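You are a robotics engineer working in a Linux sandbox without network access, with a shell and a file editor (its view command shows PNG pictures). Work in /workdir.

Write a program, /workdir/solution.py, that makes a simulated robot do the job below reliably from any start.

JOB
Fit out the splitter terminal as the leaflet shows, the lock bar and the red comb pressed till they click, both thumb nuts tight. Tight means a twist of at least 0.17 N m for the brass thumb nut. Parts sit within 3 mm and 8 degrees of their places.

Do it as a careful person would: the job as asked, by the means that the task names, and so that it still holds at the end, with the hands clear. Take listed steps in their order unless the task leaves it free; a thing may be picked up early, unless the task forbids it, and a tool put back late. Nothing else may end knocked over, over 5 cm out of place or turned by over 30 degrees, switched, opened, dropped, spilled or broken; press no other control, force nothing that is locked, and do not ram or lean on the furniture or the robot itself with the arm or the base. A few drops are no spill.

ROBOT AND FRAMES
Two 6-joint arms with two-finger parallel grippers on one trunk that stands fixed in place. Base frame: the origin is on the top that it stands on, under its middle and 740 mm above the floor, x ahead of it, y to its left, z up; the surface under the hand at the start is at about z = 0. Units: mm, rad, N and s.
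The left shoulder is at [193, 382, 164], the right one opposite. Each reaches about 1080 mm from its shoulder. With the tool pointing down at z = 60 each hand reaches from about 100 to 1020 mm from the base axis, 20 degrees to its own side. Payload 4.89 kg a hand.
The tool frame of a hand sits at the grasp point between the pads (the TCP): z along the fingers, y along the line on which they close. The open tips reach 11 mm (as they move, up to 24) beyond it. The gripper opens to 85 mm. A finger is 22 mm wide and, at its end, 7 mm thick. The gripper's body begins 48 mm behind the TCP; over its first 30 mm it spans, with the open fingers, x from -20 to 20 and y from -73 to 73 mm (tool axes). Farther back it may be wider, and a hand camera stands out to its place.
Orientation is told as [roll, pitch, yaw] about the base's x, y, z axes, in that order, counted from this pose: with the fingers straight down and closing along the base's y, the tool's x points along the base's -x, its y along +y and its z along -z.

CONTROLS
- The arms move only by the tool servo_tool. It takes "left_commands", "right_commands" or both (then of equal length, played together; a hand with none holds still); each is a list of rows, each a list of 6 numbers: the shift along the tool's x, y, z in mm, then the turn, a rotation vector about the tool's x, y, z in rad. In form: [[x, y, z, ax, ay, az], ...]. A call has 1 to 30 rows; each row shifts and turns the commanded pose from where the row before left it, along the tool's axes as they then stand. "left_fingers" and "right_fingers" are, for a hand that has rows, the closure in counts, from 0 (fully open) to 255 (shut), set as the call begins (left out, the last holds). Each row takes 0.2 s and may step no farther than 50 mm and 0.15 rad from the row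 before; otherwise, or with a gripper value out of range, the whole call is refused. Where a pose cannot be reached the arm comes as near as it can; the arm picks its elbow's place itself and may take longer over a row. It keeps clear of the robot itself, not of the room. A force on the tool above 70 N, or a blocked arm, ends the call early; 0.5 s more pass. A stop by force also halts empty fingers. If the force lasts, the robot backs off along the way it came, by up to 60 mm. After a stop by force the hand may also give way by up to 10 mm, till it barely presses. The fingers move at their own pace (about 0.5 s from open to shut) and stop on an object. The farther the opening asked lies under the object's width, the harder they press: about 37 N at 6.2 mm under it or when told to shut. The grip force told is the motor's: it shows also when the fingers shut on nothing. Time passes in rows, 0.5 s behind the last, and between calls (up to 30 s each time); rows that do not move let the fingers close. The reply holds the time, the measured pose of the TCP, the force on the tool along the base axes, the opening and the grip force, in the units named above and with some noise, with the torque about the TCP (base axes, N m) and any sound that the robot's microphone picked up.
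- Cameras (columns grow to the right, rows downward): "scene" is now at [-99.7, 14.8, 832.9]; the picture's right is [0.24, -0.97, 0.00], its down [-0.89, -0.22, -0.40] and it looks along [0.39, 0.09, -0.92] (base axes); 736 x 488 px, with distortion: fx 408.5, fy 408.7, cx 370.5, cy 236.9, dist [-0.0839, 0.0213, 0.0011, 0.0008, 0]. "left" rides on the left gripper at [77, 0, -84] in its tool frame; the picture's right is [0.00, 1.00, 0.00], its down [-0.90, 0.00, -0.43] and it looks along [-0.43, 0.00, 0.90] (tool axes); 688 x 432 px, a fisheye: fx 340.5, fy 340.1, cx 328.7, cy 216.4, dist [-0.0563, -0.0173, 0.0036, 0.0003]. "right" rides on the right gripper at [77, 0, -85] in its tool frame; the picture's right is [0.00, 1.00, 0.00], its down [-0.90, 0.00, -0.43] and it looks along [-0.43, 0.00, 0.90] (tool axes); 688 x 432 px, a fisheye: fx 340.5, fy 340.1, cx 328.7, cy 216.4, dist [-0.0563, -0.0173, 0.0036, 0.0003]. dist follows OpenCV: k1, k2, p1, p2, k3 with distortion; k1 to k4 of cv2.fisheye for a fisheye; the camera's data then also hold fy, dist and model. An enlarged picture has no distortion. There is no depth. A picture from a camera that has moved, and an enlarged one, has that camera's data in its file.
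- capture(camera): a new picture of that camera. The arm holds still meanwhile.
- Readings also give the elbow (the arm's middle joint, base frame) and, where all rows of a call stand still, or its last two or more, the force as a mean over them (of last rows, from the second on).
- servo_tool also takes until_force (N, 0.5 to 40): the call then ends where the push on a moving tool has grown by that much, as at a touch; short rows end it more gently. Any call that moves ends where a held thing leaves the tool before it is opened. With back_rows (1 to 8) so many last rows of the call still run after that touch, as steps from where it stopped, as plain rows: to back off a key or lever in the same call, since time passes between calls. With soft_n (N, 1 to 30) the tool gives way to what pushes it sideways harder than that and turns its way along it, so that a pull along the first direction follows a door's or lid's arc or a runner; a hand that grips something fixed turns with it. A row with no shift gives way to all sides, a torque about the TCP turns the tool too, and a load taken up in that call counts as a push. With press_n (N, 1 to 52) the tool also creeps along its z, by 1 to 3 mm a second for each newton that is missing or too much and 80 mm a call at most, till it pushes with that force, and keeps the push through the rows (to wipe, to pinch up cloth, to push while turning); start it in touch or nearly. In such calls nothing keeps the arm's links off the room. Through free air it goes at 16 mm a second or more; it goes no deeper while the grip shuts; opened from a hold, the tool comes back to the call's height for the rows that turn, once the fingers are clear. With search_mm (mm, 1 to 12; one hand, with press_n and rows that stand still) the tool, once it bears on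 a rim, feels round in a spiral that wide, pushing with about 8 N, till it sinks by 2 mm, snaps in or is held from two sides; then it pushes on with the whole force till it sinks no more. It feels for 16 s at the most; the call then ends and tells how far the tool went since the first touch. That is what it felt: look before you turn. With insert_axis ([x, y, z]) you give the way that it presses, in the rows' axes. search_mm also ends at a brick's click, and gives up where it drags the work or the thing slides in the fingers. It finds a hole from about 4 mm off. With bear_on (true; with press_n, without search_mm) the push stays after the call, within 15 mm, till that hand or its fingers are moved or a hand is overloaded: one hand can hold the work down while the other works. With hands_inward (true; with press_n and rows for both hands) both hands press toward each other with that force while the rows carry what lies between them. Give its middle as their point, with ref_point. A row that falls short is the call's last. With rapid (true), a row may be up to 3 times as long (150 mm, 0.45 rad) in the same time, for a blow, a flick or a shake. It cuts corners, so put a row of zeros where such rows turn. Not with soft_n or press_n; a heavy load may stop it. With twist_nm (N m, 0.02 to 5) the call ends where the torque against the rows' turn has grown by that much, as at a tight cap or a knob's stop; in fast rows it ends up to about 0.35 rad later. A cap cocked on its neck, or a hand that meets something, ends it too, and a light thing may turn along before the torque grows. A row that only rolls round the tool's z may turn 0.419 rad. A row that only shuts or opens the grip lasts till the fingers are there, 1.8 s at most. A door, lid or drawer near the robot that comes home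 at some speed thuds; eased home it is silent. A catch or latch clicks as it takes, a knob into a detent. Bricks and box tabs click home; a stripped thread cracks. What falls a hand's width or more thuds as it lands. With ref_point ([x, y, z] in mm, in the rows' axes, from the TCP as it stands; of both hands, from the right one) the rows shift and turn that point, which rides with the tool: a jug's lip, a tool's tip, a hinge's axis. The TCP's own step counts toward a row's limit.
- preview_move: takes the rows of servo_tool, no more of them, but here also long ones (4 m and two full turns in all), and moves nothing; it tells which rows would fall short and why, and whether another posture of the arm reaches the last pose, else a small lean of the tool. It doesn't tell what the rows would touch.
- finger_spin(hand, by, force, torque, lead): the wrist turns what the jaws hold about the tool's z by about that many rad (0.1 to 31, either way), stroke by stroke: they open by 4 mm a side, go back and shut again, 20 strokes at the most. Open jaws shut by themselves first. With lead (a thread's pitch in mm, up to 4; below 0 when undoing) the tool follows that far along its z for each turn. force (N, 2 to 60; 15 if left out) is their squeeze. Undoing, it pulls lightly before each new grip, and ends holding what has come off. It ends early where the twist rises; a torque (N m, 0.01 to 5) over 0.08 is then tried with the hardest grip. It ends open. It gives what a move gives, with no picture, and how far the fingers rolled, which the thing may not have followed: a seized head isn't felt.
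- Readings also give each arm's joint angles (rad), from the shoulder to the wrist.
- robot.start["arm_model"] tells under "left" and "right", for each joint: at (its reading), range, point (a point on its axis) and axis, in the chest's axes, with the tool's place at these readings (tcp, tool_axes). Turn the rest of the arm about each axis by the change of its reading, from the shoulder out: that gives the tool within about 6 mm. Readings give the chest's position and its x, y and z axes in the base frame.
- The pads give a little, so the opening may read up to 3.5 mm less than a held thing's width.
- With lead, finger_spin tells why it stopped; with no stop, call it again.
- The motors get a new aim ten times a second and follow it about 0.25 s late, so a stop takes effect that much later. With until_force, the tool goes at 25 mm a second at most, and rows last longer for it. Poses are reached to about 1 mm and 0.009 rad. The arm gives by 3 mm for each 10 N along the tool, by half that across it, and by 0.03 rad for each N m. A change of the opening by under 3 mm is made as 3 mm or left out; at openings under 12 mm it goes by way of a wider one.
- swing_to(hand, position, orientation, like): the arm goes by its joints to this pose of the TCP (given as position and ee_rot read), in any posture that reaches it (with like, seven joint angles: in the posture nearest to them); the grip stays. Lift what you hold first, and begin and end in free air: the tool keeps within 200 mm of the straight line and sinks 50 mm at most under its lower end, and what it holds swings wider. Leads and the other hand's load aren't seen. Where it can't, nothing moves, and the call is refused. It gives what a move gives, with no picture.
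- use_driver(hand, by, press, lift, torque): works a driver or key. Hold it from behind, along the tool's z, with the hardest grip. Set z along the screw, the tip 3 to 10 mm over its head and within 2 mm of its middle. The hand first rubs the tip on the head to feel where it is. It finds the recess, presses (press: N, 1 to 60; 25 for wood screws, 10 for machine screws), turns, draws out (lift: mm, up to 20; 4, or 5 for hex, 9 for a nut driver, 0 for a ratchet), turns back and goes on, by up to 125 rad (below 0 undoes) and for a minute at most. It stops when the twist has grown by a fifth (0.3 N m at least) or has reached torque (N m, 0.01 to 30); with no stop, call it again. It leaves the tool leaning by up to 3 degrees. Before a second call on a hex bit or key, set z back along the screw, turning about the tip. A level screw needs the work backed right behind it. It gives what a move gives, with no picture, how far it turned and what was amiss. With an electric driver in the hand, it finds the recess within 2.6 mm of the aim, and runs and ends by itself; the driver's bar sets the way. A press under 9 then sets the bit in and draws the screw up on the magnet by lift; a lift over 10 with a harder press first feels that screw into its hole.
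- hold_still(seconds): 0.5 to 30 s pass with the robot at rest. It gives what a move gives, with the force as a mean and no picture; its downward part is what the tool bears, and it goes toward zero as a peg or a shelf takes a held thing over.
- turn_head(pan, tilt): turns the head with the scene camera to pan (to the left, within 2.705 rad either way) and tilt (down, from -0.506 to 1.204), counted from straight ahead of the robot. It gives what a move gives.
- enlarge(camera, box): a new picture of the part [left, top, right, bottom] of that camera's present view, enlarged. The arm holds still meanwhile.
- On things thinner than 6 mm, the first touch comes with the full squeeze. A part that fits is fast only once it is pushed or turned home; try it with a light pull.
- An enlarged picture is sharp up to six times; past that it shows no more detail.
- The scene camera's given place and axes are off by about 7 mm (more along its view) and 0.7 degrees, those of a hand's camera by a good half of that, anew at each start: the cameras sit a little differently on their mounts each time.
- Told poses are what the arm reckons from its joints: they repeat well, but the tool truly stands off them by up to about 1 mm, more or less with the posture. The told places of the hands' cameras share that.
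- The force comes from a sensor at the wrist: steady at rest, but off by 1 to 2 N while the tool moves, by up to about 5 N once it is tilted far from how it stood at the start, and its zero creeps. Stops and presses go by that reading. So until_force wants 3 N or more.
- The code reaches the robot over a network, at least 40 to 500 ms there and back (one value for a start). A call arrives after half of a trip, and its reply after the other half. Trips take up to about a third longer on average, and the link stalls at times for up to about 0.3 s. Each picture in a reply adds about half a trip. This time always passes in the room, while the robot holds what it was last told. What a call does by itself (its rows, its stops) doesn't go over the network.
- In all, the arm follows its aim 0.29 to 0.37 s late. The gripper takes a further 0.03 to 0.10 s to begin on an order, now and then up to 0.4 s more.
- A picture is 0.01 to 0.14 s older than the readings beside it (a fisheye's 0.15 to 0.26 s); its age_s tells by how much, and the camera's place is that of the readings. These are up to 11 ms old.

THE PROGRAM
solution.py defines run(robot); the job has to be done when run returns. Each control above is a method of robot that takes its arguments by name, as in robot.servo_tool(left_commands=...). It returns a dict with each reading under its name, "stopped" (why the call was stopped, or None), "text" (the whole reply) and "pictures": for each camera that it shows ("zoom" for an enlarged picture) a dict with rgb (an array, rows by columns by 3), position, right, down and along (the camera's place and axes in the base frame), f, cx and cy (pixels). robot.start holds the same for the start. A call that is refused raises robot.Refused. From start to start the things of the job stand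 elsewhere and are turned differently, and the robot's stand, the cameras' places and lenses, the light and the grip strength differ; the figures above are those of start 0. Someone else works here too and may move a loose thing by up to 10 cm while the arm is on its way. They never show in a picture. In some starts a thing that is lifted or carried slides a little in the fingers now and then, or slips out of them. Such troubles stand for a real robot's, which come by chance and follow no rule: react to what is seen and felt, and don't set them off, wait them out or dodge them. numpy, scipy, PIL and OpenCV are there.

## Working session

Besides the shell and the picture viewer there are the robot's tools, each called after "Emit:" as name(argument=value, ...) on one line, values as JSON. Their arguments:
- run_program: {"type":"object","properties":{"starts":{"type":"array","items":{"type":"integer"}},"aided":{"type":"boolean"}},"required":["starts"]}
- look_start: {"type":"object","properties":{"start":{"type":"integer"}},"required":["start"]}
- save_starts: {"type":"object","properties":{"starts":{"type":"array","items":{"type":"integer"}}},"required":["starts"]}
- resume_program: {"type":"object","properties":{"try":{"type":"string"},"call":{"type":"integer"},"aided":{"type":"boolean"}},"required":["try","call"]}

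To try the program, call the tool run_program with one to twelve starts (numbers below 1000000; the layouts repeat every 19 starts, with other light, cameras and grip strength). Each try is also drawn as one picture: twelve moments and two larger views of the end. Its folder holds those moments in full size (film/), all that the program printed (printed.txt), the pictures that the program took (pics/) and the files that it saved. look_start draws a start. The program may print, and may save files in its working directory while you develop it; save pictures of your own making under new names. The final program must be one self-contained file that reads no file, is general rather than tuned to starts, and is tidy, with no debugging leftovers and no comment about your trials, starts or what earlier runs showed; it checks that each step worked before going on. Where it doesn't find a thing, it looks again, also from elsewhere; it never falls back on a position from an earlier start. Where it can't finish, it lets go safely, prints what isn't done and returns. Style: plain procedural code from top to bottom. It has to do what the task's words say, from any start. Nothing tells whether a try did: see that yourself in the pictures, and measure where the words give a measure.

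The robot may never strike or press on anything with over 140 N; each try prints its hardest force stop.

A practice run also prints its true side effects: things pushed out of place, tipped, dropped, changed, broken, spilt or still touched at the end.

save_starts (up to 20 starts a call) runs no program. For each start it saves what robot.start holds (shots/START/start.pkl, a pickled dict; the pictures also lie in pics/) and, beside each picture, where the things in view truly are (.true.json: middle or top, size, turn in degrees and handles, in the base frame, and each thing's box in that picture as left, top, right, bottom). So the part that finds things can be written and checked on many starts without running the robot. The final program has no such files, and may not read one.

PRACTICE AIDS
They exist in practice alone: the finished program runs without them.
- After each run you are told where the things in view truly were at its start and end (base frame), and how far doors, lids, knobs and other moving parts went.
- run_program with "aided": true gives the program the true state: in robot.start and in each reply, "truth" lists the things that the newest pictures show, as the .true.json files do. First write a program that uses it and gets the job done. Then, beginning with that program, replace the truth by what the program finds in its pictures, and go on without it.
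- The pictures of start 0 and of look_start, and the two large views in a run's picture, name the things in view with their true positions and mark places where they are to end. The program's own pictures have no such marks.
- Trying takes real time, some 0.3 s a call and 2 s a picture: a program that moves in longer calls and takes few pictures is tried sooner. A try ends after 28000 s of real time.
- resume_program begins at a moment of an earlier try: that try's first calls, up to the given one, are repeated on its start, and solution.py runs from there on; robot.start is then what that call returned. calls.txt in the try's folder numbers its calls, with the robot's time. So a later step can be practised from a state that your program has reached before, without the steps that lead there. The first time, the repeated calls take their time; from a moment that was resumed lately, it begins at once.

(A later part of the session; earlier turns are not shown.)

```bash
cd /workdir && ls && wc -l src/*.py dbg.py exp.py && cat mk && ls tools runs
```

```text
__pycache__
dbg.py
exp.py
meas
mk
pics
runs
shots
solution.py
src
start0
tools
v
   72 src/a_base.py
  132 src/b_models.py
  212 src/c_vision.py
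  176 src/d_find.py
  166 src/e0_fallen.py
  251 src/e_arm.py
  211 src/f_look.py
  209 src/g_grasp.py
  212 src/h_fetch.py
  207 src/i_seat.py
   27 dbg.py
   35 exp.py
 1910 total
#!/bin/sh
cd /workdir; cat src/*.py dbg.py exp.py > solution.py; python -m py_compile solution.py
runs:
002_start0
003_start0
004_start0
005_start0
006_start0
007_start1
008_start0
010_start0
011_start0
012_start0
012_start18
013_start1
013_start11
013_start13
013_start2
013_start3
013_start5
013_start7
013_start9
014_start7
015_start7
016_start7
017_start7
018_start7
019_start7
020_start7
021_start7
022_start19
022_start20
022_start21
022_start22
023_start19
024_start19
025_start19
026_start23
026_start24
026_start25
026_start26
026_start27
026_start28
027_start25
027_start29
027_start30
027_start31
027_start32
027_start33
027_start34
027_start35
027_start36
027_start37
028_start19
028_start21
028_start23
028_start24
028_start28
028_start32
029_start34
029_start35
030_start34
030_start35
030_start36
030_start37

tools:
d1.py
d10.py
d11.py
d12.py
d13.py
d14.py
d15.py
d16.py
d17.py
d18.py
d19.py
d2.py
d20.py
d21.py
d22.py
d23.py
d24.py
d25.py
d26.py
d27.py
d3.py
d4.py
d5.py
d6.py
d7.py
d8.py
d9.py
dev.py
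dims.py
dl.py
e1.py
ed.py
exp_drop1.py
exp_drop2.py
exp_whole.py
fit0.py
geo.py
h1.py
h2.py
h3.py
kin.py
lf.py
lg.py
ls.py
mj.py
mont.py
mv.py
p1.py
pm.py
pr.py
src_027
truth.py
```

View /workdir/v/a.png

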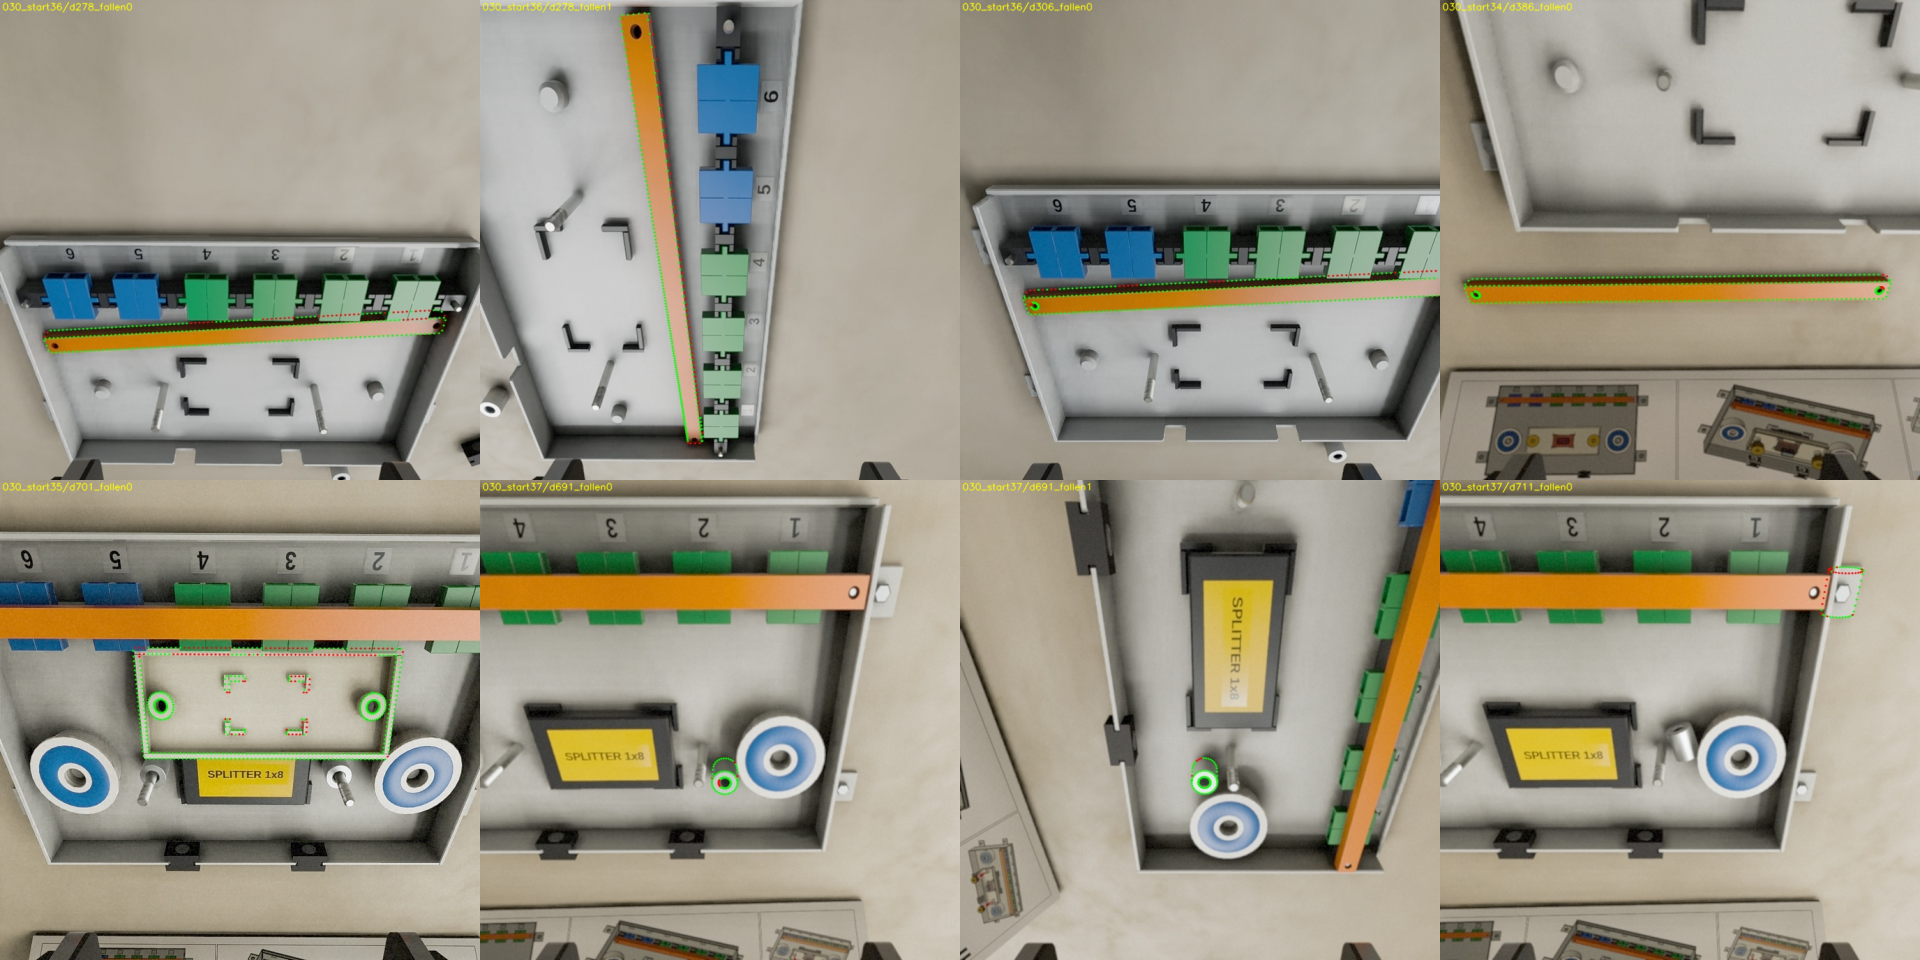

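```bash
cd /workdir && cat src/a_base.py src/b_models.py src/c_vision.py
```

```text
"""Fit out the splitter terminal: find the parts, seat them in the leaflet's order, check each."""
import itertools
from types import SimpleNamespace

import cv2
import numpy as np
from scipy.optimize import least_squares
from scipy.spatial import ConvexHull
from scipy.spatial.transform import Rotation

# All that is known at the moment: the robot, its last reply, the bench and the parts.
now = SimpleNamespace()


# ---------------------------------------------------------------- poses (4 x 4, mm and rad)

def pose(shift=(0, 0, 0), turn=(0, 0, 0)):
    T = np.eye(4)
    T[:3, :3] = cv2.Rodrigues(np.array(turn, float))[0]
    T[:3, 3] = shift
    return T


def flat(x=0, y=0, z=0, yaw=0):
    return pose((x, y, z), (0, 0, yaw))


def twist(six):
    return pose(six[:3], six[3:])


def six_of(T):
    return np.r_[T[:3, 3], Rotation.from_matrix(T[:3, :3]).as_rotvec()]


def inv(T):
    return np.linalg.inv(T)


def carry(T, points):
    return np.asarray(points, float) @ T[:3, :3].T + T[:3, 3]


def yaw_of(T):
    return np.arctan2(T[1, 0], T[0, 0])


def apart(A, B):
    """Distance between two poses, seen from above."""
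    return np.hypot(*(A[:2, 3] - B[:2, 3]))


def near_pose(A, B, shift, turn):
    return (np.abs(six_of(inv(A) @ B)) < np.repeat((shift, turn), 3)).all()


def unit(v):
    return v / np.maximum(np.linalg.norm(v, axis=-1, keepdims=True), 1e-9)


def lies_flat(T):
    """Whether a part at that pose stands upright on the bench."""
    return T[2, 2] > 0.99 and abs(T[2, 3]) < 2.5


def flattened(T):
    return flat(*T[:2, 3], 0, yaw_of(T))


UP = np.array([0.0, 0.0, 1.0])
DOWN = pose(turn=(0, np.pi, 0))


# ---------------------------------------------------------------- shapes of the things

def rect(x0, x1, y0, y1, z):
    return [(x0, y0, z), (x1, y0, z), (x1, y1, z), (x0, y1, z)]


def ring(x, y, r, z, corners=32):
    return [(x + r * np.cos(a), y + r * np.sin(a), z)
            for a in np.arange(corners) * 2 * np.pi / corners]


def box(x0, x1, y0, y1, z0, z1):
    return rect(x0, x1, y0, y1, z0) + rect(x0, x1, y0, y1, z1)


def rod(x, y, r, z0, z1):
    return ring(x, y, r, z0) + ring(x, y, r, z1)


def both(solids):
    return solids + [np.array(s) * (1, -1, 1) for s in solids]


def four(solids):
    return both(solids + [np.array(s) * (-1, 1, 1) for s in solids])


def shape(solids, marks=()):
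    """Edges of convex solids and of outlines drawn on them (anticlockwise), with the faces at each edge."""
    ends, faces, owner, hulls = [], [], [], []
    for k, solid in enumerate(solids):
        hull = ConvexHull(solid)
        hulls.append(np.unique(hull.equations.round(6), axis=0))
        for f, (corners, neighbours) in enumerate(zip(hull.simplices, hull.neighbors)):
            for c, g in enumerate(neighbours):
                a, b = hull.equations[f, :3], hull.equations[g, :3]
                if g > f and a @ b < 0.9999:
                    ends.append(hull.points[np.delete(corners, c)])
                    faces.append((a, b))
                    owner.append(k)
    for mark in map(np.array, marks):
        facing = unit(np.cross(mark, np.roll(mark, -1, axis=0)).sum(0)) if len(mark) > 2 else (0, 0, 1)
        for a, b in zip(mark, np.roll(mark, 1, axis=0)):
            ends.append((a, b))
            faces.append((facing, (0, 0, 0)))
            owner.append(-1)
    return SimpleNamespace(ends=np.array(ends, float), faces=np.array(faces, float), owner=np.array(owner),
                           sharp=np.array([np.dot(a, b) < 0.9 for a, b in faces]), hulls=hulls, solids=solids)


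def housing_shape():
    """Origin on the bench between the two studs, x toward the back wall, y to the left."""
    solids = both([
        rod(0, 58, 2.95, 5, 53) + ring(0, 58, 2, 53.9),                              # stud
        rod(0, 105, 6, 5, 13.8) + ring(0, 105, 4, 16.8),                             # peg
        rod(-83, 129.1, 2, 24.5, 31.8) + ring(-83, 129.1, 1.2, 33.3),                # pin
        box(-112, 65, 137.3, 139.5, 5, 31),                                          # side wall
        box(62, 65, 53.5, 137.3, 5, 29) + rect(62.45, 64.55, 54.65, 137.3, 31),      # back wall
        box(62, 65, 36.5, 53.5, 5, 14.8)])                                           # notch
    solids += four([
        box(23.55, 26.95, 24.1, 40.5, 5, 9) + rect(24.6, 26.95, 24.1, 40.5, 10.8),   # brackets
        box(12.1, 26.95, 40.5, 43.9, 5, 9) + rect(12.1, 26.95, 41.55, 43.9, 10.8)])
    solids += [box(62, 65, -36.5, 36.5, 5, 29) + rect(62.45, 64.55, -35.35, 35.35, 31),
               box(-115.1, -112.1, -137.3, 137.3, 5, 10.6),                          # front wall
               box(-87.95, -78.05, -135.2, 135.2, 5, 14.1)]                          # port rail
    solids += both([box(-87.95, -78.05, 123.5, 135.2, 14.1, 24.5)])
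    solids += [box(-87.95, -78.05, y - 2.5, y + 2.5, 14.1, 24.5) for y in (-84, -42, 0, 42, 84)]
    for port in (21, 63, 105):
        jaws = four([box(1.9, 4.95, 13.3, 18.5, 14.1, 22.6) + rect(3, 4.95, 14.45, 18.5, 24.5)])
        solids += both([jaw + np.array((-83, port, 0)) for jaw in jaws])
    return shape(solids)


def slab(x, y, z0, z1):
    return box(-x, x, -y, y, z0, z1)


def holes(x, r, z):
    return [ring(-x, 0, r, z), ring(x, 0, r, z)]


def underside(marks):
    return [np.array(mark)[::-1] for mark in marks]


def part_kind(solids, marks=(), turns=True, tip=2.5, widths=None, shifts=(0,), near=None, whole=None):
    """Origin in the middle of the underside, x the long way. It is held across y (or across x, if a
    second width is given), with the finger tips that far over its underside, at one of the shifts.
    near is a finer shape for close pictures, whole the shape from all sides."""
    kind = shape(solids, marks)
    kind.size, kind.turns, kind.tip, kind.shifts = np.vstack(solids).max(0), turns, tip, shifts
    kind.widths, kind.near, kind.whole = widths or (2 * kind.size[1],), near or kind, whole or near or kind
    return kind


HOUSING = housing_shape()
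HOUSING_FLOOR = [box(-115, 65, -139.5, 139.5, 0, 4.2)] + both([box(24, 50, 139, 163, 0, 9), box(-86, -60, 139, 163, 0, 9)])
SHELL = shape([box(-115, -112, -139.5, 139.5, 0, 10.6), box(-112, 65, -139.5, 139.5, 0, 31),
               box(24, 50, -163, 163, 0, 8), box(-86, -60, -163, 163, 0, 8)])
ADAPTER = part_kind([slab(12.7, 13.5, 0, 9.2), box(12.7, 17.2, -1.2, 1.2, 0, 9.2), box(-17.2, -12.7, -1.2, 1.2, 0, 9.2)],
                    widths=(27, 34.4))
GROMMET = both([box(-12, 12, 1.9, 7, 0, 16)]) + [slab(8.1, 1.9, 2, 16)]
KINDS = {
    "green adapter": ADAPTER,
    "blue adapter": ADAPTER,
    "lock bar": part_kind([slab(135, 6, 0, 10)], holes(129.5, 2.4, 10), shifts=(48, 70, 95, 122)),
    "grommet": part_kind(GROMMET, tip=5, widths=(14, 24), whole=shape(GROMMET, [
        carry(flat(yaw=yaw) @ pose((0, -7, 9), (np.pi / 2, 0, 0)), ring(0, 0, 4.7, 0, 16)) for yaw in (0, np.pi)])),
    "drum": part_kind([rod(0, 0, 26, 18.5, 20), rod(0, 0, 23, 0, 18.5)],
                      [ring(0, 0, r, 20) for r in (21, 10, 6.4)] + underside([ring(0, 0, 7, 0)]), turns=False, tip=9),
    "splitter": part_kind([slab(40, 23, 0, 14)], [rect(-30.2, 30.2, -16.2, 16.2, 14)], tip=4, shifts=(0, 22, -22)),
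    "spacer": part_kind([ring(0, 0, 8, 17.3) + [(0, 0, 13)]],       # its top alone: the side mirrors the bench
                        [ring(0, 0, 4.2, 18), ring(0, 0, 3.3, 17.3)], turns=False, tip=6,
                        whole=shape([rod(0, 0, 8, 0, 18)], [ring(0, 0, 3.8, 18)] + underside([ring(0, 0, 3.8, 0)]))),
    "cassette": part_kind(
        both([box(-70, 70, 25, 28, 0, 11.3)]) + [box(67, 70, -25, 25, 0, 11.3), box(-70, -67, -25, 25, 0, 11.3),
                                                 slab(67, 25, 0, 2), rod(58, 0, 7, 2, 11.3), rod(-58, 0, 7, 2, 11.3)]
        + four([box(20.6, 23.1, 7, 15, 2, 6.7), box(12, 20.6, 12.6, 15, 2, 6.7)]), holes(58, 3.5, 11.3),
        tip=3, shifts=(0, 25, -25, 50, -50)),
    "comb": part_kind([slab(20, 12, 0, 7.5)], tip=3.5, widths=(24, 40), near=shape(
        [slab(20, 12, 0, 4)] + [box(-20, 20, y - 0.5, y + 0.5, 4, 7.5) for y in np.linspace(-11.5, 11.5, 7)]),
        whole=shape([slab(20, 12, 0, 7.5)], [[(-20, y, 7.5), (20, y, 7.5)] for y in np.linspace(-11.5, 11.5, 7)[1:-1]])),
    "cover": part_kind([slab(70, 28, 0, 3), slab(12, 6, 3, 14) + rect(-11, 11, -5, 5, 15)], holes(58, 3.5, 3),
                       tip=5.5, widths=(12, 24)),
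    "thumb nut": part_kind([rod(0, 0, 12.2, 5.5, 18)], [ring(0, 0, 3.3, 18)], turns=False, tip=7, widths=(24.8,),
                           whole=shape([rod(0, 0, 12.2, 5.5, 18), rod(0, 0, 8, 0, 5.5)],
                                       [ring(0, 0, 3.3, 18)] + underside([ring(0, 0, 3.3, 0)])))}
BAR_ENDS = shape([], holes(129.5, 2.4, 10) + [[(x, -6, 10), (x, 6, 10)] for x in (-135, 135)])
LEAFLET = shape([box(0, 310, -210, 210, -3, 0)],
                [rect(7, 94.5, -202, 202, 0), rect(7, 94.5, -40.5, 121.5, 0), rect(11, 77, -172.5, -69, 0)])
LEAFLET_LEAN = pose(turn=(0, -1.06, 0))

# ---------------------------------------------------------------- fitting shapes to pictures

def told_pose(picture):
    u, _, vt = np.linalg.svd(np.array([picture[k] for k in ("right", "down", "along")], float).T)
    told = pose(picture["position"])
    told[:3, :3] = u @ vt
    return told


def as_view(picture, camera):
    """A picture with its camera's pose: as told (for a hand, by way of the tool's), and corrected."""
    told = told_pose(picture) if camera == "scene" else tool(camera) @ now.on_tool[camera]
    return dict(picture, told=told, eye=told @ now.mount[camera], camera=camera, screens=[])


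def pixels(view, points):
    """Where points of the camera's frame show in the picture."""
    x, y, z = np.moveaxis(points, -1, 0)
    k = view.get("dist")
    if view.get("model") == "fisheye":
        r = np.hypot(x, y) + 1e-9
        t = np.minimum(np.arctan2(r, z), 1.5)
        s = t * np.polyval([*k[::-1], 1], t * t) / r
        x, y = x * s, y * s
    else:
        x, y = x / np.maximum(z, 1e-3), y / np.maximum(z, 1e-3)
        if view.get("model") == "radial":
            r2 = x * x + y * y
            s = np.polyval([k[4], k[1], k[0], 1], r2)
            x, y = (x * s + 2 * k[2] * x * y + k[3] * (r2 + 2 * x * x),
                    y * s + 2 * k[3] * x * y + k[2] * (r2 + 2 * y * y))
    return np.stack([view["f"] * x + view["cx"], view.get("fy", view["f"]) * y + view["cy"]], -1)


def shown(view, T, points):
    return pixels(view, carry(inv(view["eye"]) @ T, points))


def zoom(view, T):
    """Pixels for each millimetre at that place."""
    return view["f"] / np.linalg.norm(T[:3, 3] - view["eye"][:3, 3])


def framed(view, uv):
    rows, columns = view["rgb"].shape[:2]
    return ((uv > 4) & (uv < (columns - 5, rows - 5))).all(-1)


def sample(image, uv, border=cv2.BORDER_REPLICATE):
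    uv = np.asarray(uv, np.float32)
    return cv2.remap(image, uv[..., 0], uv[..., 1], cv2.INTER_LINEAR, borderMode=border)


def smoothed(view, sigma):
    if ("smooth", sigma) not in view:
        root = np.sqrt(view["rgb"].astype(np.float32) + 4)
        view["smooth", sigma] = cv2.GaussianBlur(root, (0, 0), sigma)
    return view["smooth", sigma]


def behind(hull, eye, points, skin):
    """Which points a convex solid, grown by skin, hides from the eye."""
    rate = (points - eye) @ hull[:, :3].T
    t = (skin - hull[:, :3] @ eye - hull[:, 3]) / np.where(np.abs(rate) < 1e-9, 1e-9, rate)
    return np.where(rate < 0, t, 0).max(1, initial=0) < np.where(rate >= 0, t, 1).min(1, initial=1)


def screened(view, points):
    """Which points (base frame) lie behind the things known to stand before the camera."""
    hidden = np.zeros(len(points), bool)
    for model, T in view["screens"]:
        eye, local = carry(inv(T), view["eye"][:3, 3]), carry(inv(T), points)
        for hull in model.hulls:
            hidden |= behind(hull, eye, local, 0.3)
    return hidden


def edges_facing(model, eye):
    """Which of the model's edges are sharp and turned toward the eye, or are the rim of a round side."""
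    facing = np.einsum("ijk,ik->ij", model.faces, unit(eye - model.ends[:, 0])) > 0.45 * (model.owner[:, None] < 0)
    return np.where(model.sharp, facing.any(1), facing[:, 0] != facing[:, 1])


def in_sight(model, eye, points, edge):
    """Which of these points, on those edges, the model's own solids leave in sight."""
    seen, owner = np.ones(len(points), bool), model.owner[edge]
    for k, hull in enumerate(model.hulls):
        seen[seen] = ~behind(hull, eye, points[seen], np.where(owner[seen] < 0, -0.05, 0.02)[:, None]) | (owner[seen] == k)
    return seen


def outline(model, view, T, spacing):
    """Points on the model's visible edges, with the edges' directions and the points' weights."""
    eye = carry(inv(T), view["eye"][:3, 3])
    a, b = model.ends[:, 0], model.ends[:, 1]
    edges = np.flatnonzero(edges_facing(model, eye))
    across = np.linalg.norm(np.cross(b - a, unit(eye - a)), axis=1)
    length = (across * view["f"] / np.linalg.norm(eye - a, axis=1) / spacing)[edges]
    count = np.clip(length, 1, 200).astype(int)
    edge, weight = np.repeat(edges, count), np.repeat(np.minimum(length, 1), count)
    share = (np.arange(count.sum()) - np.repeat(count.cumsum() - count, count) + 0.5)
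    points = a[edge] + (share / np.repeat(count, count))[:, None] * (b - a)[edge]
    keep = np.flatnonzero(framed(view, shown(view, T, points)))
    keep = keep[~screened(view, carry(T, points[keep]))]
    keep = keep[in_sight(model, eye, points[keep], edge[keep])]
    return points[keep], unit(b - a)[edge[keep]], weight[keep]


def normals(view, T, points, ways):
    uv = shown(view, T, points)
    return uv, unit(shown(view, T, points + 0.05 * ways) - uv)[:, ::-1] * (1, -1)


def edge_matches(model, view, T, reach, spacing=6):
    """For each point of the outline, the picture's edge next to it, within about reach pixels."""
    points, ways, weight = outline(model, view, T, spacing)
    if len(points) < 8:
        return None
    uv, normal = normals(view, T, points, ways)
    sigma = 0.8 if reach < 4 else 1.3 if reach < 12 else 2.5
    step = 0.6 * sigma
    offsets = np.arange(-int(reach / step) - 2, int(reach / step) + 3) * step
    line = uv[:, None] + offsets[:, None] * normal[:, None]
    along = (normal[:, ::-1] * (1, -1))[:, None]
    profile = sum(sample(smoothed(view, sigma), line + s * along) for s in (-2, 0, 2)) / 3
    slope = np.linalg.norm(profile[:, 2:] - profile[:, :-2], axis=2)
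    before, here, after, offsets = slope[:, :-2], slope[:, 1:-1], slope[:, 2:], offsets[2:-2]
    peaks = np.where((here >= before) & (here > after), here, 0)
    best = np.arange(len(uv)), (peaks * np.exp(-(offsets / reach) ** 2)).argmax(1)
    bend = np.minimum(before - 2 * here + after, -1e-6)
    off = offsets[best[1]] + step * np.clip(0.5 * (before - after) / bend, -0.5, 0.5)[best]
    return SimpleNamespace(points=points, normal=normal, uv=uv + off[:, None] * normal, off=off,
                           weight=weight * np.clip((peaks[best] - 0.15) / 0.8, 0, 1), total=weight.sum(), share=weight)


def adjust(model, views, place, sigma, reaches, spacing=6):
    """Least squares on edges. place(view, x) gives the model's pose in that view's camera frame
    for the unknowns x, which are expected within about sigma of zero."""
    sigma = np.array(sigma, float)
    x = np.zeros(len(sigma))
    for reach in reaches:
        rows = []
        for view in views:
            found = edge_matches(model, view, view["eye"] @ place(view, x), reach, spacing)
            if found:
                error = np.array([
                    ((pixels(view, carry(place(view, x + d), found.points)) - found.uv) * found.normal).sum(1)
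                    for d in np.vstack([0 * sigma, np.diag(sigma) * 0.01])])
                rows.append(((error[1:] - error[0]).T * 100, error[0], found.weight))
        if not rows:
            break
        J, error, weight = map(np.concatenate, zip(*rows))
        change = np.zeros(len(x))
        for width in (0.7, 0.42, 0.28, 0.21):
            w = weight / (1 + ((error + J @ change) / (width * reach)) ** 2) ** 2 / (0.7 * reach) ** 2
            change = -np.linalg.solve(J.T @ (J * w[:, None]) + np.eye(len(x)), J.T @ (w * error) + x / sigma)
        x = x + change * sigma
    return x


def agreement(model, view, T, within=1.2):
    """The share of the model's visible edges that the picture confirms."""
    found = edge_matches(model, view, T, 2.5 * within)
    return found.weight[np.abs(found.off) < within].sum() / found.total if found else 0


def fit(model, view, T, sigma, reaches=(5, 3.5, 2.5, 2)):
    x = adjust(model, [view], lambda v, x: inv(v["eye"]) @ T @ twist(x), sigma, reaches)
    return T @ twist(x)


def slopes(view, sigma):
    """The picture's slope at each pixel, squared as a complex number: its angle is twice the normal's."""
    gx, gy = (cv2.Sobel(smoothed(view, sigma), -1, 1 - k, k) / 6.4 for k in (0, 1))
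    return ((gx + 1j * gy) ** 2).sum(2)


def thin_edges(view, sigma, floor=0):
    """The picture's edges, so far as they are steeper than the floor, as thin lines of such numbers."""
    field = slopes(view, sigma)
    strength = np.sqrt(np.abs(field)) + 1e-6
    normal = np.sqrt(field) / strength
    grid, step = np.dstack(np.indices(strength.shape)[::-1]), np.dstack([normal.real, normal.imag])
    crest = strength >= np.maximum(sample(strength, grid + step), sample(strength, grid - step))
    return normal ** 2 * crest * np.clip(((strength - floor) * sigma - 0.06) / 0.3, 0, 1)


def edge_field(view, blur):
    """Those lines, blurred."""
    if ("edges", blur) not in view:
        field = view["new edges"] if "new edges" in view else thin_edges(view, max(0.8, blur / 2))
        view["edges", blur] = cv2.GaussianBlur(np.dstack([field.real, field.imag]), (0, 0), blur)
    return view["edges", blur]


def search(model, view, starts, radius, step):
    """The best of these poses, each tried on a grid of level shifts (radius in mm, or one for x and y)."""
    blur = max(1.0, round(step * zoom(view, starts[0])) / 2)
    lines = [np.arange(-int(r / step), int(r / step) + 1) * step for r in np.broadcast_to(radius, 2)]
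    shifts = carry(flat(yaw=yaw_of(starts[len(starts) // 2])), list(itertools.product(*lines, [0])))
    best, top = starts[0], 0
    for T in starts:
        points, ways, weight = outline(model, view, T, 4 * blur)
        if len(points) < 8:
            continue
        nx, ny = normals(view, T, points, ways)[1].T
        field = sample(edge_field(view, blur), shown(view, np.eye(4), carry(T, points) + shifts[:, None]))
        score = (field[..., 0] * (nx * nx - ny * ny) + field[..., 1] * 2 * nx * ny) @ weight / weight.sum()
        if score.max() > top:
            best, top = pose(shifts[score.argmax()]) @ T, score.max()
    return best
```

```bash
cd /workdir && cat src/d_find.py src/e0_fallen.py
```

```text
# ---------------------------------------------------------------- finding things

def top_view(view, area, z, grain):
    """The picture laid on a level plane: its points, their log colour and which of them show."""
    x, y = np.meshgrid(np.arange(*area[:2], grain), np.arange(*area[2:], grain))
    points = np.stack([x, y, 0 * x + z], -1)
    uv = shown(view, np.eye(4), points)
    return points, np.log(sample(smoothed(view, 0.8), uv) ** 2 + 4), framed(view, uv)


def spots(paint, points, half, turns, least):
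    """Places (x, y, yaw) where a rectangle of paint stands out from its surroundings, best first."""
    grain = points[0, 1, 0] - points[0, 0, 0]
    band = max(1.5 * grain, 0.3 * min(half))
    n = int((np.hypot(*half) + band) / grain) + 1
    x, y = np.mgrid[-n:n + 1, -n:n + 1][::-1] * grain
    scores = []
    for a in turns:
        out = np.maximum(np.abs(x * np.cos(a) + y * np.sin(a)) - half[0],
                         np.abs(y * np.cos(a) - x * np.sin(a)) - half[1])
        inside, around = out <= 0, (out > 0) & (out < band)
        scores.append(cv2.filter2D(paint.astype(np.float32), -1, inside / inside.sum() - around / around.sum()))
    best, turn = np.max(scores, 0), np.argmax(scores, 0)
    width = 2 * int(min(half) / grain) + 3
    peaks = np.argwhere((best >= cv2.dilate(best, np.ones((width, width)))) & (best > least))
    peaks = sorted(map(tuple, peaks), key=lambda at: -best[at])
    return [(*points[at][:2], turns[turn[at]]) for at in peaks]


def find_housing(view):
    """The housing's pose from a picture of the whole bench, and how well it agrees."""
    points, colour, seen = top_view(view, (0, 700, -550, 550), 10, 6.0)
    blueness = colour[..., 2] - colour[..., 0]
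    grey = np.clip((blueness - np.percentile(blueness[seen], 30)) / 0.2, 0, 1) * seen
    best = (None, 0)
    for x, y, yaw in spots(grey, points, (90, 140), np.radians(np.arange(-90, 90, 5)), 0.15)[:4]:
        for turn in (0, np.pi):
            T = search(HOUSING, view, [flat(x, y, 0, yaw + turn + a) @ flat(25) for a in (-0.05, 0, 0.05)], 18, 3)
            T = fit(HOUSING, view, T, (5, 5, 4, 0.005, 0.005, 0.03))
            best = max(best, (T, agreement(HOUSING, view, T)), key=lambda found: found[1])
    return best


def find_leaflet(view):
    """The middle of the foot of the leaflet that stands behind the housing, or None."""
    starts = [now.housing @ flat(165, -5, 0, yaw) @ LEAFLET_LEAN for yaw in np.radians(np.arange(-7, 7.1, 1))]
    T = fit(LEAFLET, view, search(LEAFLET, view, starts, 57.5, 2.5), (3, 3, 3, 0.01, 0.01, 0.01), (5, 4, 3))
    return T @ inv(LEAFLET_LEAN) if agreement(LEAFLET, view, T, 2) > 0.4 else None


def paint_of(name, colour):
    """How much each point looks like that part, from its log colour counted from the bench's."""
    r, g, b = np.moveaxis(colour, -1, 0)
    blue = np.minimum((b - r - 0.25) / 0.2, (b - g - 0.1) / 0.12)
    grey, yellow = (b - r) / 0.2, (np.minimum(r, g) - b - 0.1) / 0.3
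    black = np.minimum((-g - 0.3) / 0.5, np.minimum(grey + 0.7, 2.7 - grey))
    paint = {"green adapter": (g - np.maximum(r, b)) / 0.08, "blue adapter": blue, "drum": blue, "cover": blue,
             "lock bar": (r - b - 0.1) / 0.2, "comb": (r - g - 0.1) / 0.3,
             "grommet": black, "splitter": np.maximum(grey, yellow),
             "spacer": np.minimum(grey, 3.2 - grey), "thumb nut": np.maximum(yellow, np.minimum(grey, g / 0.1)),
             "cassette": np.minimum(b / 0.25, 3 - grey)}
    return np.clip(paint[name], 0, 1)


def along_bar(view, T, reach):
    """The lock bar's long edges leave its place along them open: find that by its ends."""
    return search(BAR_ENDS, view, [T @ flat(x) for x in range(-reach, reach + 1, 8)], (4, 0), 0.5)


def model_for(name, view, T):
    return KINDS[name].near if zoom(view, T) > 2.2 else KINDS[name]


def confirmed(name, view, T, within=1.2):
    """How well the picture agrees with the part at that pose, from 0 to 1."""
    share = agreement(model_for(name, view, T), view, T, within)
    return min(share, 0.35 + agreement(BAR_ENDS, view, T, 1.3 * within)) if name == "lock bar" else share


def settle(name, view, T, radius, swing):
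    """Fit a part that lies level within radius mm and swing rad of T."""
    kind = KINDS[name]
    step = 2 / kind.size[0] * kind.turns + 1e-4
    count = int(swing / step) * kind.turns
    T = search(kind, view, [T @ flat(yaw=k * step) for k in range(-count, count + 1)], radius, 1.25)
    reach = max(2.5, 1.1 * zoom(view, T))
    sigma, reaches = (2, 2, 0.2, 0.002, 0.002, step), (reach, reach, max(0.6 * reach, 2), 2)
    if name == "lock bar":
        T = along_bar(view, fit(kind, view, T, sigma, reaches), 72)
    T, model = fit(kind, view, T, sigma, reaches), model_for(name, view, T)
    return T if model is kind else fit(model, view, search(model, view, [T], (5, 1), 0.5), sigma, reaches)


def covers(name, T, points, margin):
    """Which points lie over the part's footprint, grown by the margin."""
    local, size = carry(inv(T), points)[..., :2], KINDS[name].size
    if KINDS[name].turns:
        return (np.abs(local) < size[:2] + margin).all(-1)
    return np.linalg.norm(local, axis=-1) < size[0] + margin


def blocked(view, points):
    """Which points of the bench lie behind the robot, the housing or the furniture."""
    eye = view["eye"][:3, 3]
    rays = unit(points - eye)
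    hidden = screened(view, points) | (np.abs(carry(inv(now.housing), points)[:, 1]) > 590)
    for *centre, radius in view["balls"]:
        hidden |= (rays @ (centre - eye)) > np.sqrt(max(((centre - eye) ** 2).sum() - (radius + 3) ** 2, 0))
    for into, half in now.furniture:
        hull = np.c_[np.vstack([np.eye(3), -np.eye(3)]), -np.tile(half, 2)]
        hidden |= behind(hull, carry(into, eye), carry(into, points), 0)
    return hidden


def colour_patches(name, half, points, paint):
    """Places (x, y, yaw, how far off that may be) where the part's colour shows."""
    patch = cv2.connectedComponents((paint > 0.5).astype(np.uint8))[1]
    paint = paint * ((np.bincount(patch.ravel())[patch] < 3 * np.prod(half + 5)) | (patch == 0))
    turns = np.linspace(0, np.pi, int(half[0] / 2) if KINDS[name].turns else 1, endpoint=False)
    return [(*place, 5 + min(half[0] / 4, 10)) for place in spots(paint, points, half, turns, 0.3)[:8]]


def edge_patches(half, points, colour, seen):
    """The same for any patch of sharp edges that is large enough and belongs to nothing known."""
    edges = cv2.morphologyEx(colour, cv2.MORPH_GRADIENT, np.ones((3, 3))).max(-1) > 0.25
    edges &= cv2.erode(seen.astype(np.uint8), np.ones((5, 5))) > 0
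    edges[edges] = block_gap(np.pad(points[edges], ((0, 0), (0, 1)))[:, None], now.shell + now.furniture) > 8
    for part in now.parts:
        edges &= ~covers(part.name, part.pose, points, 8)
    count, patch = cv2.connectedComponents(cv2.dilate(edges.astype(np.uint8), np.ones((3, 3))))
    places = []
    for k in range(1, count):
        (x, y), sides, angle = cv2.minAreaRect(points[patch == k][:, :2].astype(np.float32))
        if max(sides) > 1.3 * half[0] and min(sides) > 1.2 * half[1]:
            yaw = np.radians(angle + 90 * (sides[1] > sides[0]))
            places.append((x, y, yaw, np.clip(max(sides) / 2 - half[0] + 6, 10, 26)))
    return places[:14]


def doubt_of(name, T):
    """What a find there is still worth, after those that have proved false."""
    return 0.75 ** sum(ghost.name == name and apart(ghost.pose, T) < 8 for ghost in now.ghosts)


def scan(view, area, names, by_colour=True):
    """The parts of these kinds that the picture shows within the area, as (quality, name, pose).
    Glare can take a part's colour away: without by_colour, its edges alone count."""
    view = dict(view, screens=view["screens"] + [(SHELL, now.housing)])
    points, colour, seen = top_view(view, area, 9, 2.0)
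    seen[seen] = ~blocked(view, points[seen])
    if seen.sum() < 100:
        return []
    usual = np.median(colour[seen], 0)
    levels = np.clip((colour - usual) * seen[..., None] * 128 + 128.5, 0, 255).astype(np.uint8)
    bench = usual + cv2.medianBlur(levels, 91) / 128 - 1
    eye, found = view["eye"][:3, 3], []
    for name in sorted(set(names), key=lambda name: (-KINDS[name].size[0], name)):
        kind = KINDS[name]
        half = np.array({"cover": (12, 6), "drum": (18, 18)}.get(name, kind.size[:2]))
        for x, y, yaw, radius in (colour_patches(name, half, points, paint_of(name, colour - bench) * seen)
                                  if by_colour else edge_patches(half, points, colour, seen)):
            ground = sample(bench, [[((x - area[0]) / 2, (y - area[2]) / 2)]])
            x, y = eye[:2] + ((x, y) - eye[:2]) * (eye[2] - 0.8 * kind.size[2]) / (eye[2] - 9)
            if any(quality > 0.6 and covers(*part, (x, y, 0), 5) for quality, *part in found):
                continue
            T = settle(name, view, flat(x, y, 0, yaw), radius, np.pi / 2 if half[0] < 21 else 14 / half[0])
            if block_gap(np.r_[T[:2, 3], 4, 0][None, None], now.shell)[0] < 4:
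                continue
            grid = np.linspace(-0.8, 0.8, 7)
            uv = shown(view, T, [[(a * half[0], b * half[1], kind.size[2]) for a in grid] for b in grid])
            likeness = paint_of(name, np.log(sample(smoothed(view, 0.8), uv) ** 2 + 4) - ground) * framed(view, uv)
            least = 0 if by_colour or kind is ADAPTER else 0.8
            quality = confirmed(name, view, T) * np.clip(likeness.mean() / 0.45, least, 1)
            found.append((quality * doubt_of(name, T), name, T))
    return found

# ---------------------------------------------------------------- finding a part that has fallen

COLOUR_WORTH = 0.6


def news_in(view, name):
    """The picture with what is new in it: edges, and the part's colour, where no known thing explains them."""
    size = view["rgb"].shape[1::-1]
    u, v = np.meshgrid(np.arange(1.5, size[0], 4), np.arange(1.5, size[1], 4))
    rays = np.c_[(u.ravel() - view["cx"]) / view["f"], (v.ravel() - view["cy"]) / view["f"], np.ones(u.size)]
    rays = rays @ view["eye"][:3, :3].T
    ground = view["eye"][:3, 3] - rays / np.minimum(rays[:, 2:], -0.1) * (view["eye"][2, 3] - 5)
    free = ~blocked(view, ground)
    bench = free & ~blocked(dict(view, screens=[(SHELL, now.housing)]), ground)
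    colour = np.log(smoothed(view, 0.8) ** 2 + 4)
    colour = colour - np.median(sample(colour, np.dstack([u, v])).reshape(-1, 3)[bench if bench.any() else free], 0)
    paint = paint_of("lock bar" if name == "thumb nut" else name, colour)
    fresh = cv2.erode(cv2.resize(free.reshape(u.shape).astype(np.uint8), size), np.ones((9, 9)), borderValue=0)
    things = [(HOUSING, now.housing)] + [(KINDS[step.name].near, now.housing @ step.pose) for step in now.done]
    things += [(KINDS[part.name].whole, part.pose) for part in now.parts if framed(view, shown(view, part.pose, UP))]
    screens, new_paint = [thing for thing in things if thing[0] is not KINDS["cover"]], paint * fresh
    for model, T in things + [(SHELL, now.housing)]:
        others = dict(view, screens=[thing for thing in screens if thing[1] is not T])
        for at in shown(view, T, outline(model, others, T, 1.5)[0]).round().astype(int).tolist() * (model is not SHELL):
            cv2.circle(fresh, at, 2, 0, -1)
        for solid in model.solids:
            corners = cv2.convexHull(shown(view, T, solid).clip(-5000, 5000).astype(np.int32))
            inside = cv2.fillConvexPoly(0 * fresh, corners, 1)
            if cv2.mean(paint, inside)[0] > 0.3:
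                new_paint[cv2.dilate(inside, np.ones((5, 5))) > 0] = 0.3
    edges = thin_edges(view, 1.0, np.sqrt(np.abs(slopes(view, 3.0)))) * fresh
    return dict({**view, "new edges": edges}, fresh=fresh.astype(np.float32), screens=view["screens"] + screens, parts=things[1:],
                paint=cv2.GaussianBlur(cv2.dilate(new_paint, np.ones((3, 3))), (0, 0), 1.5))


def edge_dots(model, count):
    """Points spread over the model's edges, each with its piece of edge, and which show from each side."""
    a, b = model.ends[:, 0], model.ends[:, 1]
    length = np.linalg.norm(b - a, axis=1)
    along = np.r_[0, np.cumsum(length * model.sharp)]
    at = np.r_[np.interp((np.arange(count) + 0.5) / count * along[-1], along, np.arange(len(along))),
               np.flatnonzero(~model.sharp) + 0.5]
    edge = at.astype(int)
    points = a[edge] + (at % 1)[:, None] * (b - a)[edge]
    pieces = unit(b - a)[edge] * np.where(model.sharp, along[-1] / count, length)[edge, None]
    height, turn = np.linspace(-1, 1, 600), np.arange(600) * 2.4
    sides = np.c_[np.sqrt(1 - height ** 2)[:, None] * np.c_[np.cos(turn), np.sin(turn)], height]
    shows = np.array([edges_facing(model, eye)[edge] & in_sight(model, eye, points, edge) for eye in 260 * sides])
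    keep = shows.any(0)
    return SimpleNamespace(points=points[keep], pieces=pieces[keep], sides=sides.astype(np.float32), shows=shows[:, keep],
                           length=(shows @ np.linalg.norm(pieces, axis=1)).mean())


def rough_scores(dots, views, poses, blur):
    """For many poses at once: how much of the new edges and of the part's colour each explains."""
    score = 0
    for view in views:
        into = (inv(view["eye"]) @ poses).astype(np.float32)
        turn, shift = into[:, :3, :3], into[:, :3, 3]
        shows = dots.shows[(np.einsum("nij,ni->nj", turn, shift) @ dots.sides.T).argmin(1)]
        (x, y, z), (dx, dy, dz) = ((turn.reshape(-1, 3) @ v.T.astype(np.float32)).reshape(len(poses), 3, -1).swapaxes(0, 1)
                                   for v in (dots.points, dots.pieces))
        z = z + shift[:, 2:]
        x, y = (x + shift[:, :1]) / z, (y + shift[:, 1:2]) / z
        du, dv = dx - x * dz, dy - y * dz
        size, uv = np.hypot(du, dv) + 1e-6, np.dstack([view["f"] * x + view["cx"], view["f"] * y + view["cy"]])
        field = sample(edge_field(view, blur), uv, cv2.BORDER_CONSTANT)
        match = (field[..., 0] * (dv * dv - du * du) - field[..., 1] * 2 * du * dv) * (2.5 * blur) / size ** 2
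        score = score + ((np.clip(match, 0, 1) - 0.2) * size * shows).sum(1) / dots.length
        score = score + COLOUR_WORTH * sample(view["paint"], uv, cv2.BORDER_CONSTANT).mean(1)
    return score


def fine_score(kind, dots, views, T):
    """The same for one pose, with hidden edges left out; and the share of its edges that is confirmed."""
    gain = total = colour = 0
    for view in views:
        colour += sample(view["paint"], shown(view, T, dots.points[None]), cv2.BORDER_CONSTANT).mean()
        found = edge_matches(kind.whole, view, T, 3.5, 3)
        if found:
            length = sample(view["fresh"], found.uv[None])[0] * 3 / zoom(view, T)
            gain, total = gain + length @ (found.weight * (np.abs(found.off) < 1.4)), total + length @ found.share
    return (gain - 0.4 * total) / dots.length + COLOUR_WORTH * colour, gain / (total + 0.1 * dots.length), colour / len(views)


def random_poses(kind, dots, views, spot, reach, dice):
    """Poses that put a point of the part's edges where all the pictures show something new."""
    cells = carry(spot, np.mgrid[-reach:reach:2, -reach:reach:2, 2:66:2].reshape(3, -1, 32).transpose(1, 2, 0))
    busy, count = np.ones(cells.shape[:2]), 80000
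    for view in views:
        density = cv2.GaussianBlur(np.abs(view["new edges"]), (0, 0), 1.5 * zoom(view, spot))
        news = np.minimum(density * zoom(view, spot), 0.25) * (0.4 + view["paint"])
        busy *= sample(news, shown(view, np.eye(4), cells), cv2.BORDER_CONSTANT) + 0.004
    anchors = cells.reshape(-1, 3)[dice.choice(busy.size, count, p=busy.ravel() / busy.sum())]
    tilts = dice.normal(0, 1, (count, 3)) * (min(0.4, 12 / kind.size[1]), min(0.4, 12 / kind.size[0]), 0)
    tilts[:count // 2, 0] = dice.uniform(-np.pi, np.pi, count // 2)
    turns = Rotation.from_euler("xyz", tilts + dice.uniform(0, 2 * np.pi, (count, 1)) * UP).as_matrix()
    if kind.size[0] < 30:
        turns[:count // 2] = Rotation.random(count // 2, dice).as_matrix()
    poses = np.tile(np.eye(4), (count, 1, 1))
    poses[:, :3, :3] = turns
    poses[:, :3, 3] = anchors - np.einsum("nij,nj->ni", turns, dice.choice(dots.points, count))
    return poses


def jolted(kind, poses, size, dice):
    """The poses, each shifted and turned about the part's middle by about that many mm."""
    half = kind.size * (1, 1, 0.5)
    jolt = dice.normal(0, size, (len(poses), 6)) * (dice.random((len(poses), 6)) < 0.5)
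    steps = np.tile(np.eye(4), (len(poses), 1, 1))
    steps[:, :3, :3] = Rotation.from_rotvec(jolt[:, 3:] / np.sqrt(half @ half - half ** 2) * 1.5).as_matrix()
    steps[:, :3, 3] = jolt[:, :3] * (max(1, half[0] / 25), 1, 1) + half[2] * (UP - steps[:, :3, 2])
    return poses @ steps


def best_of_each_tilt(poses, score, count):
    """Indices of the best poses among the upright ones, the leaning, the lying, and so on."""
    order = np.argsort(-score)
    band = np.round(np.arccos(np.clip(poses[order, 2, 2], -1, 1)) / (np.pi / 6))
    return [order[band == k][:count] for k in range(7)]


def likely_poses(kind, dots, views, spot, reach):
    """Random poses, improved step by step on ever sharper pictures. Returns the best of them."""
    dice, corners = np.random.default_rng(reach), np.c_[slab(*kind.size[:2] * 0.7, 0, kind.size[2]), np.ones(8)]

    def scores(poses, blur):
        sunk = np.minimum(poses[:, 2] @ corners.T + 2, 0).min(1)
        return 0.1 * sunk + np.concatenate([rough_scores(dots, views, some, round(blur * zoom(views[0], spot), 1))
                                            for some in np.array_split(poses, len(poses) // 1500 + 1)])

    poses = random_poses(kind, dots, views, spot, reach, dice)
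    for size, count, rounds in ((2.5, 800, 15), (1.6, 400, 40), (1.0, 200, 80), (0.6, 80, 100)):
        score = scores(poses, size)
        best = np.concatenate(best_of_each_tilt(poses, score, count))
        poses, score = poses[best], score[best]
        for _ in range(rounds):
            tried = jolted(kind, poses, size, dice)
            gained = scores(tried, size)
            poses[gained > score], score = tried[gained > score], np.maximum(score, gained)
    return poses[np.concatenate(best_of_each_tilt(poses, score, 1))]


def find_fallen(name, views, spot):
    """How well the pictures show the part in any position near the spot, and its pose."""
    kind, found = KINDS[name], []
    views, dots, foot = [news_in(view, name) for view in views], edge_dots(kind.whole, 110), flat(z=-kind.size[2] / 2)
    taken = [b for model, T in views[0]["parts"] for b in blocks_of(model.solids, T)]
    for reach in (130, int(kind.size[0]) + 8):
        for start, flip in itertools.product(likely_poses(kind, dots, views, spot, reach), (0, np.pi)):
            T = start @ inv(foot) @ pose(turn=(flip, 0, 0))
            x = adjust(kind.whole, views, lambda v, x: inv(v["eye"]) @ T @ twist(x) @ foot,
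                       (2, 2, 2, 0.1, 0.1, 0.1), (4, 3, 2.5), 4)
            T = T @ twist(x) @ foot
            score, quality, colour = fine_score(kind, dots, views, T)
            possible = block_gap(np.r_[(T @ inv(foot))[:3, 3], 0][None, None], taken)[0] > -2
            doubt = doubt_of(name, T) * possible * (colour > 0.2 or kind is not ADAPTER)
            found.append((doubt * (score + 0.02 * T[2, 2]), doubt * min(quality, 0.75 * score), T))
        _, quality, best = max(found, key=lambda f: f[0])
        spot = flattened(best @ inv(foot))
    now.found = found  # DEV
    now.views = views  # DEV
    if not kind.turns:
        best = best @ flat(yaw=np.arctan2(best[2, 1], best[2, 0]))      # its y axis level
    return quality, best
```

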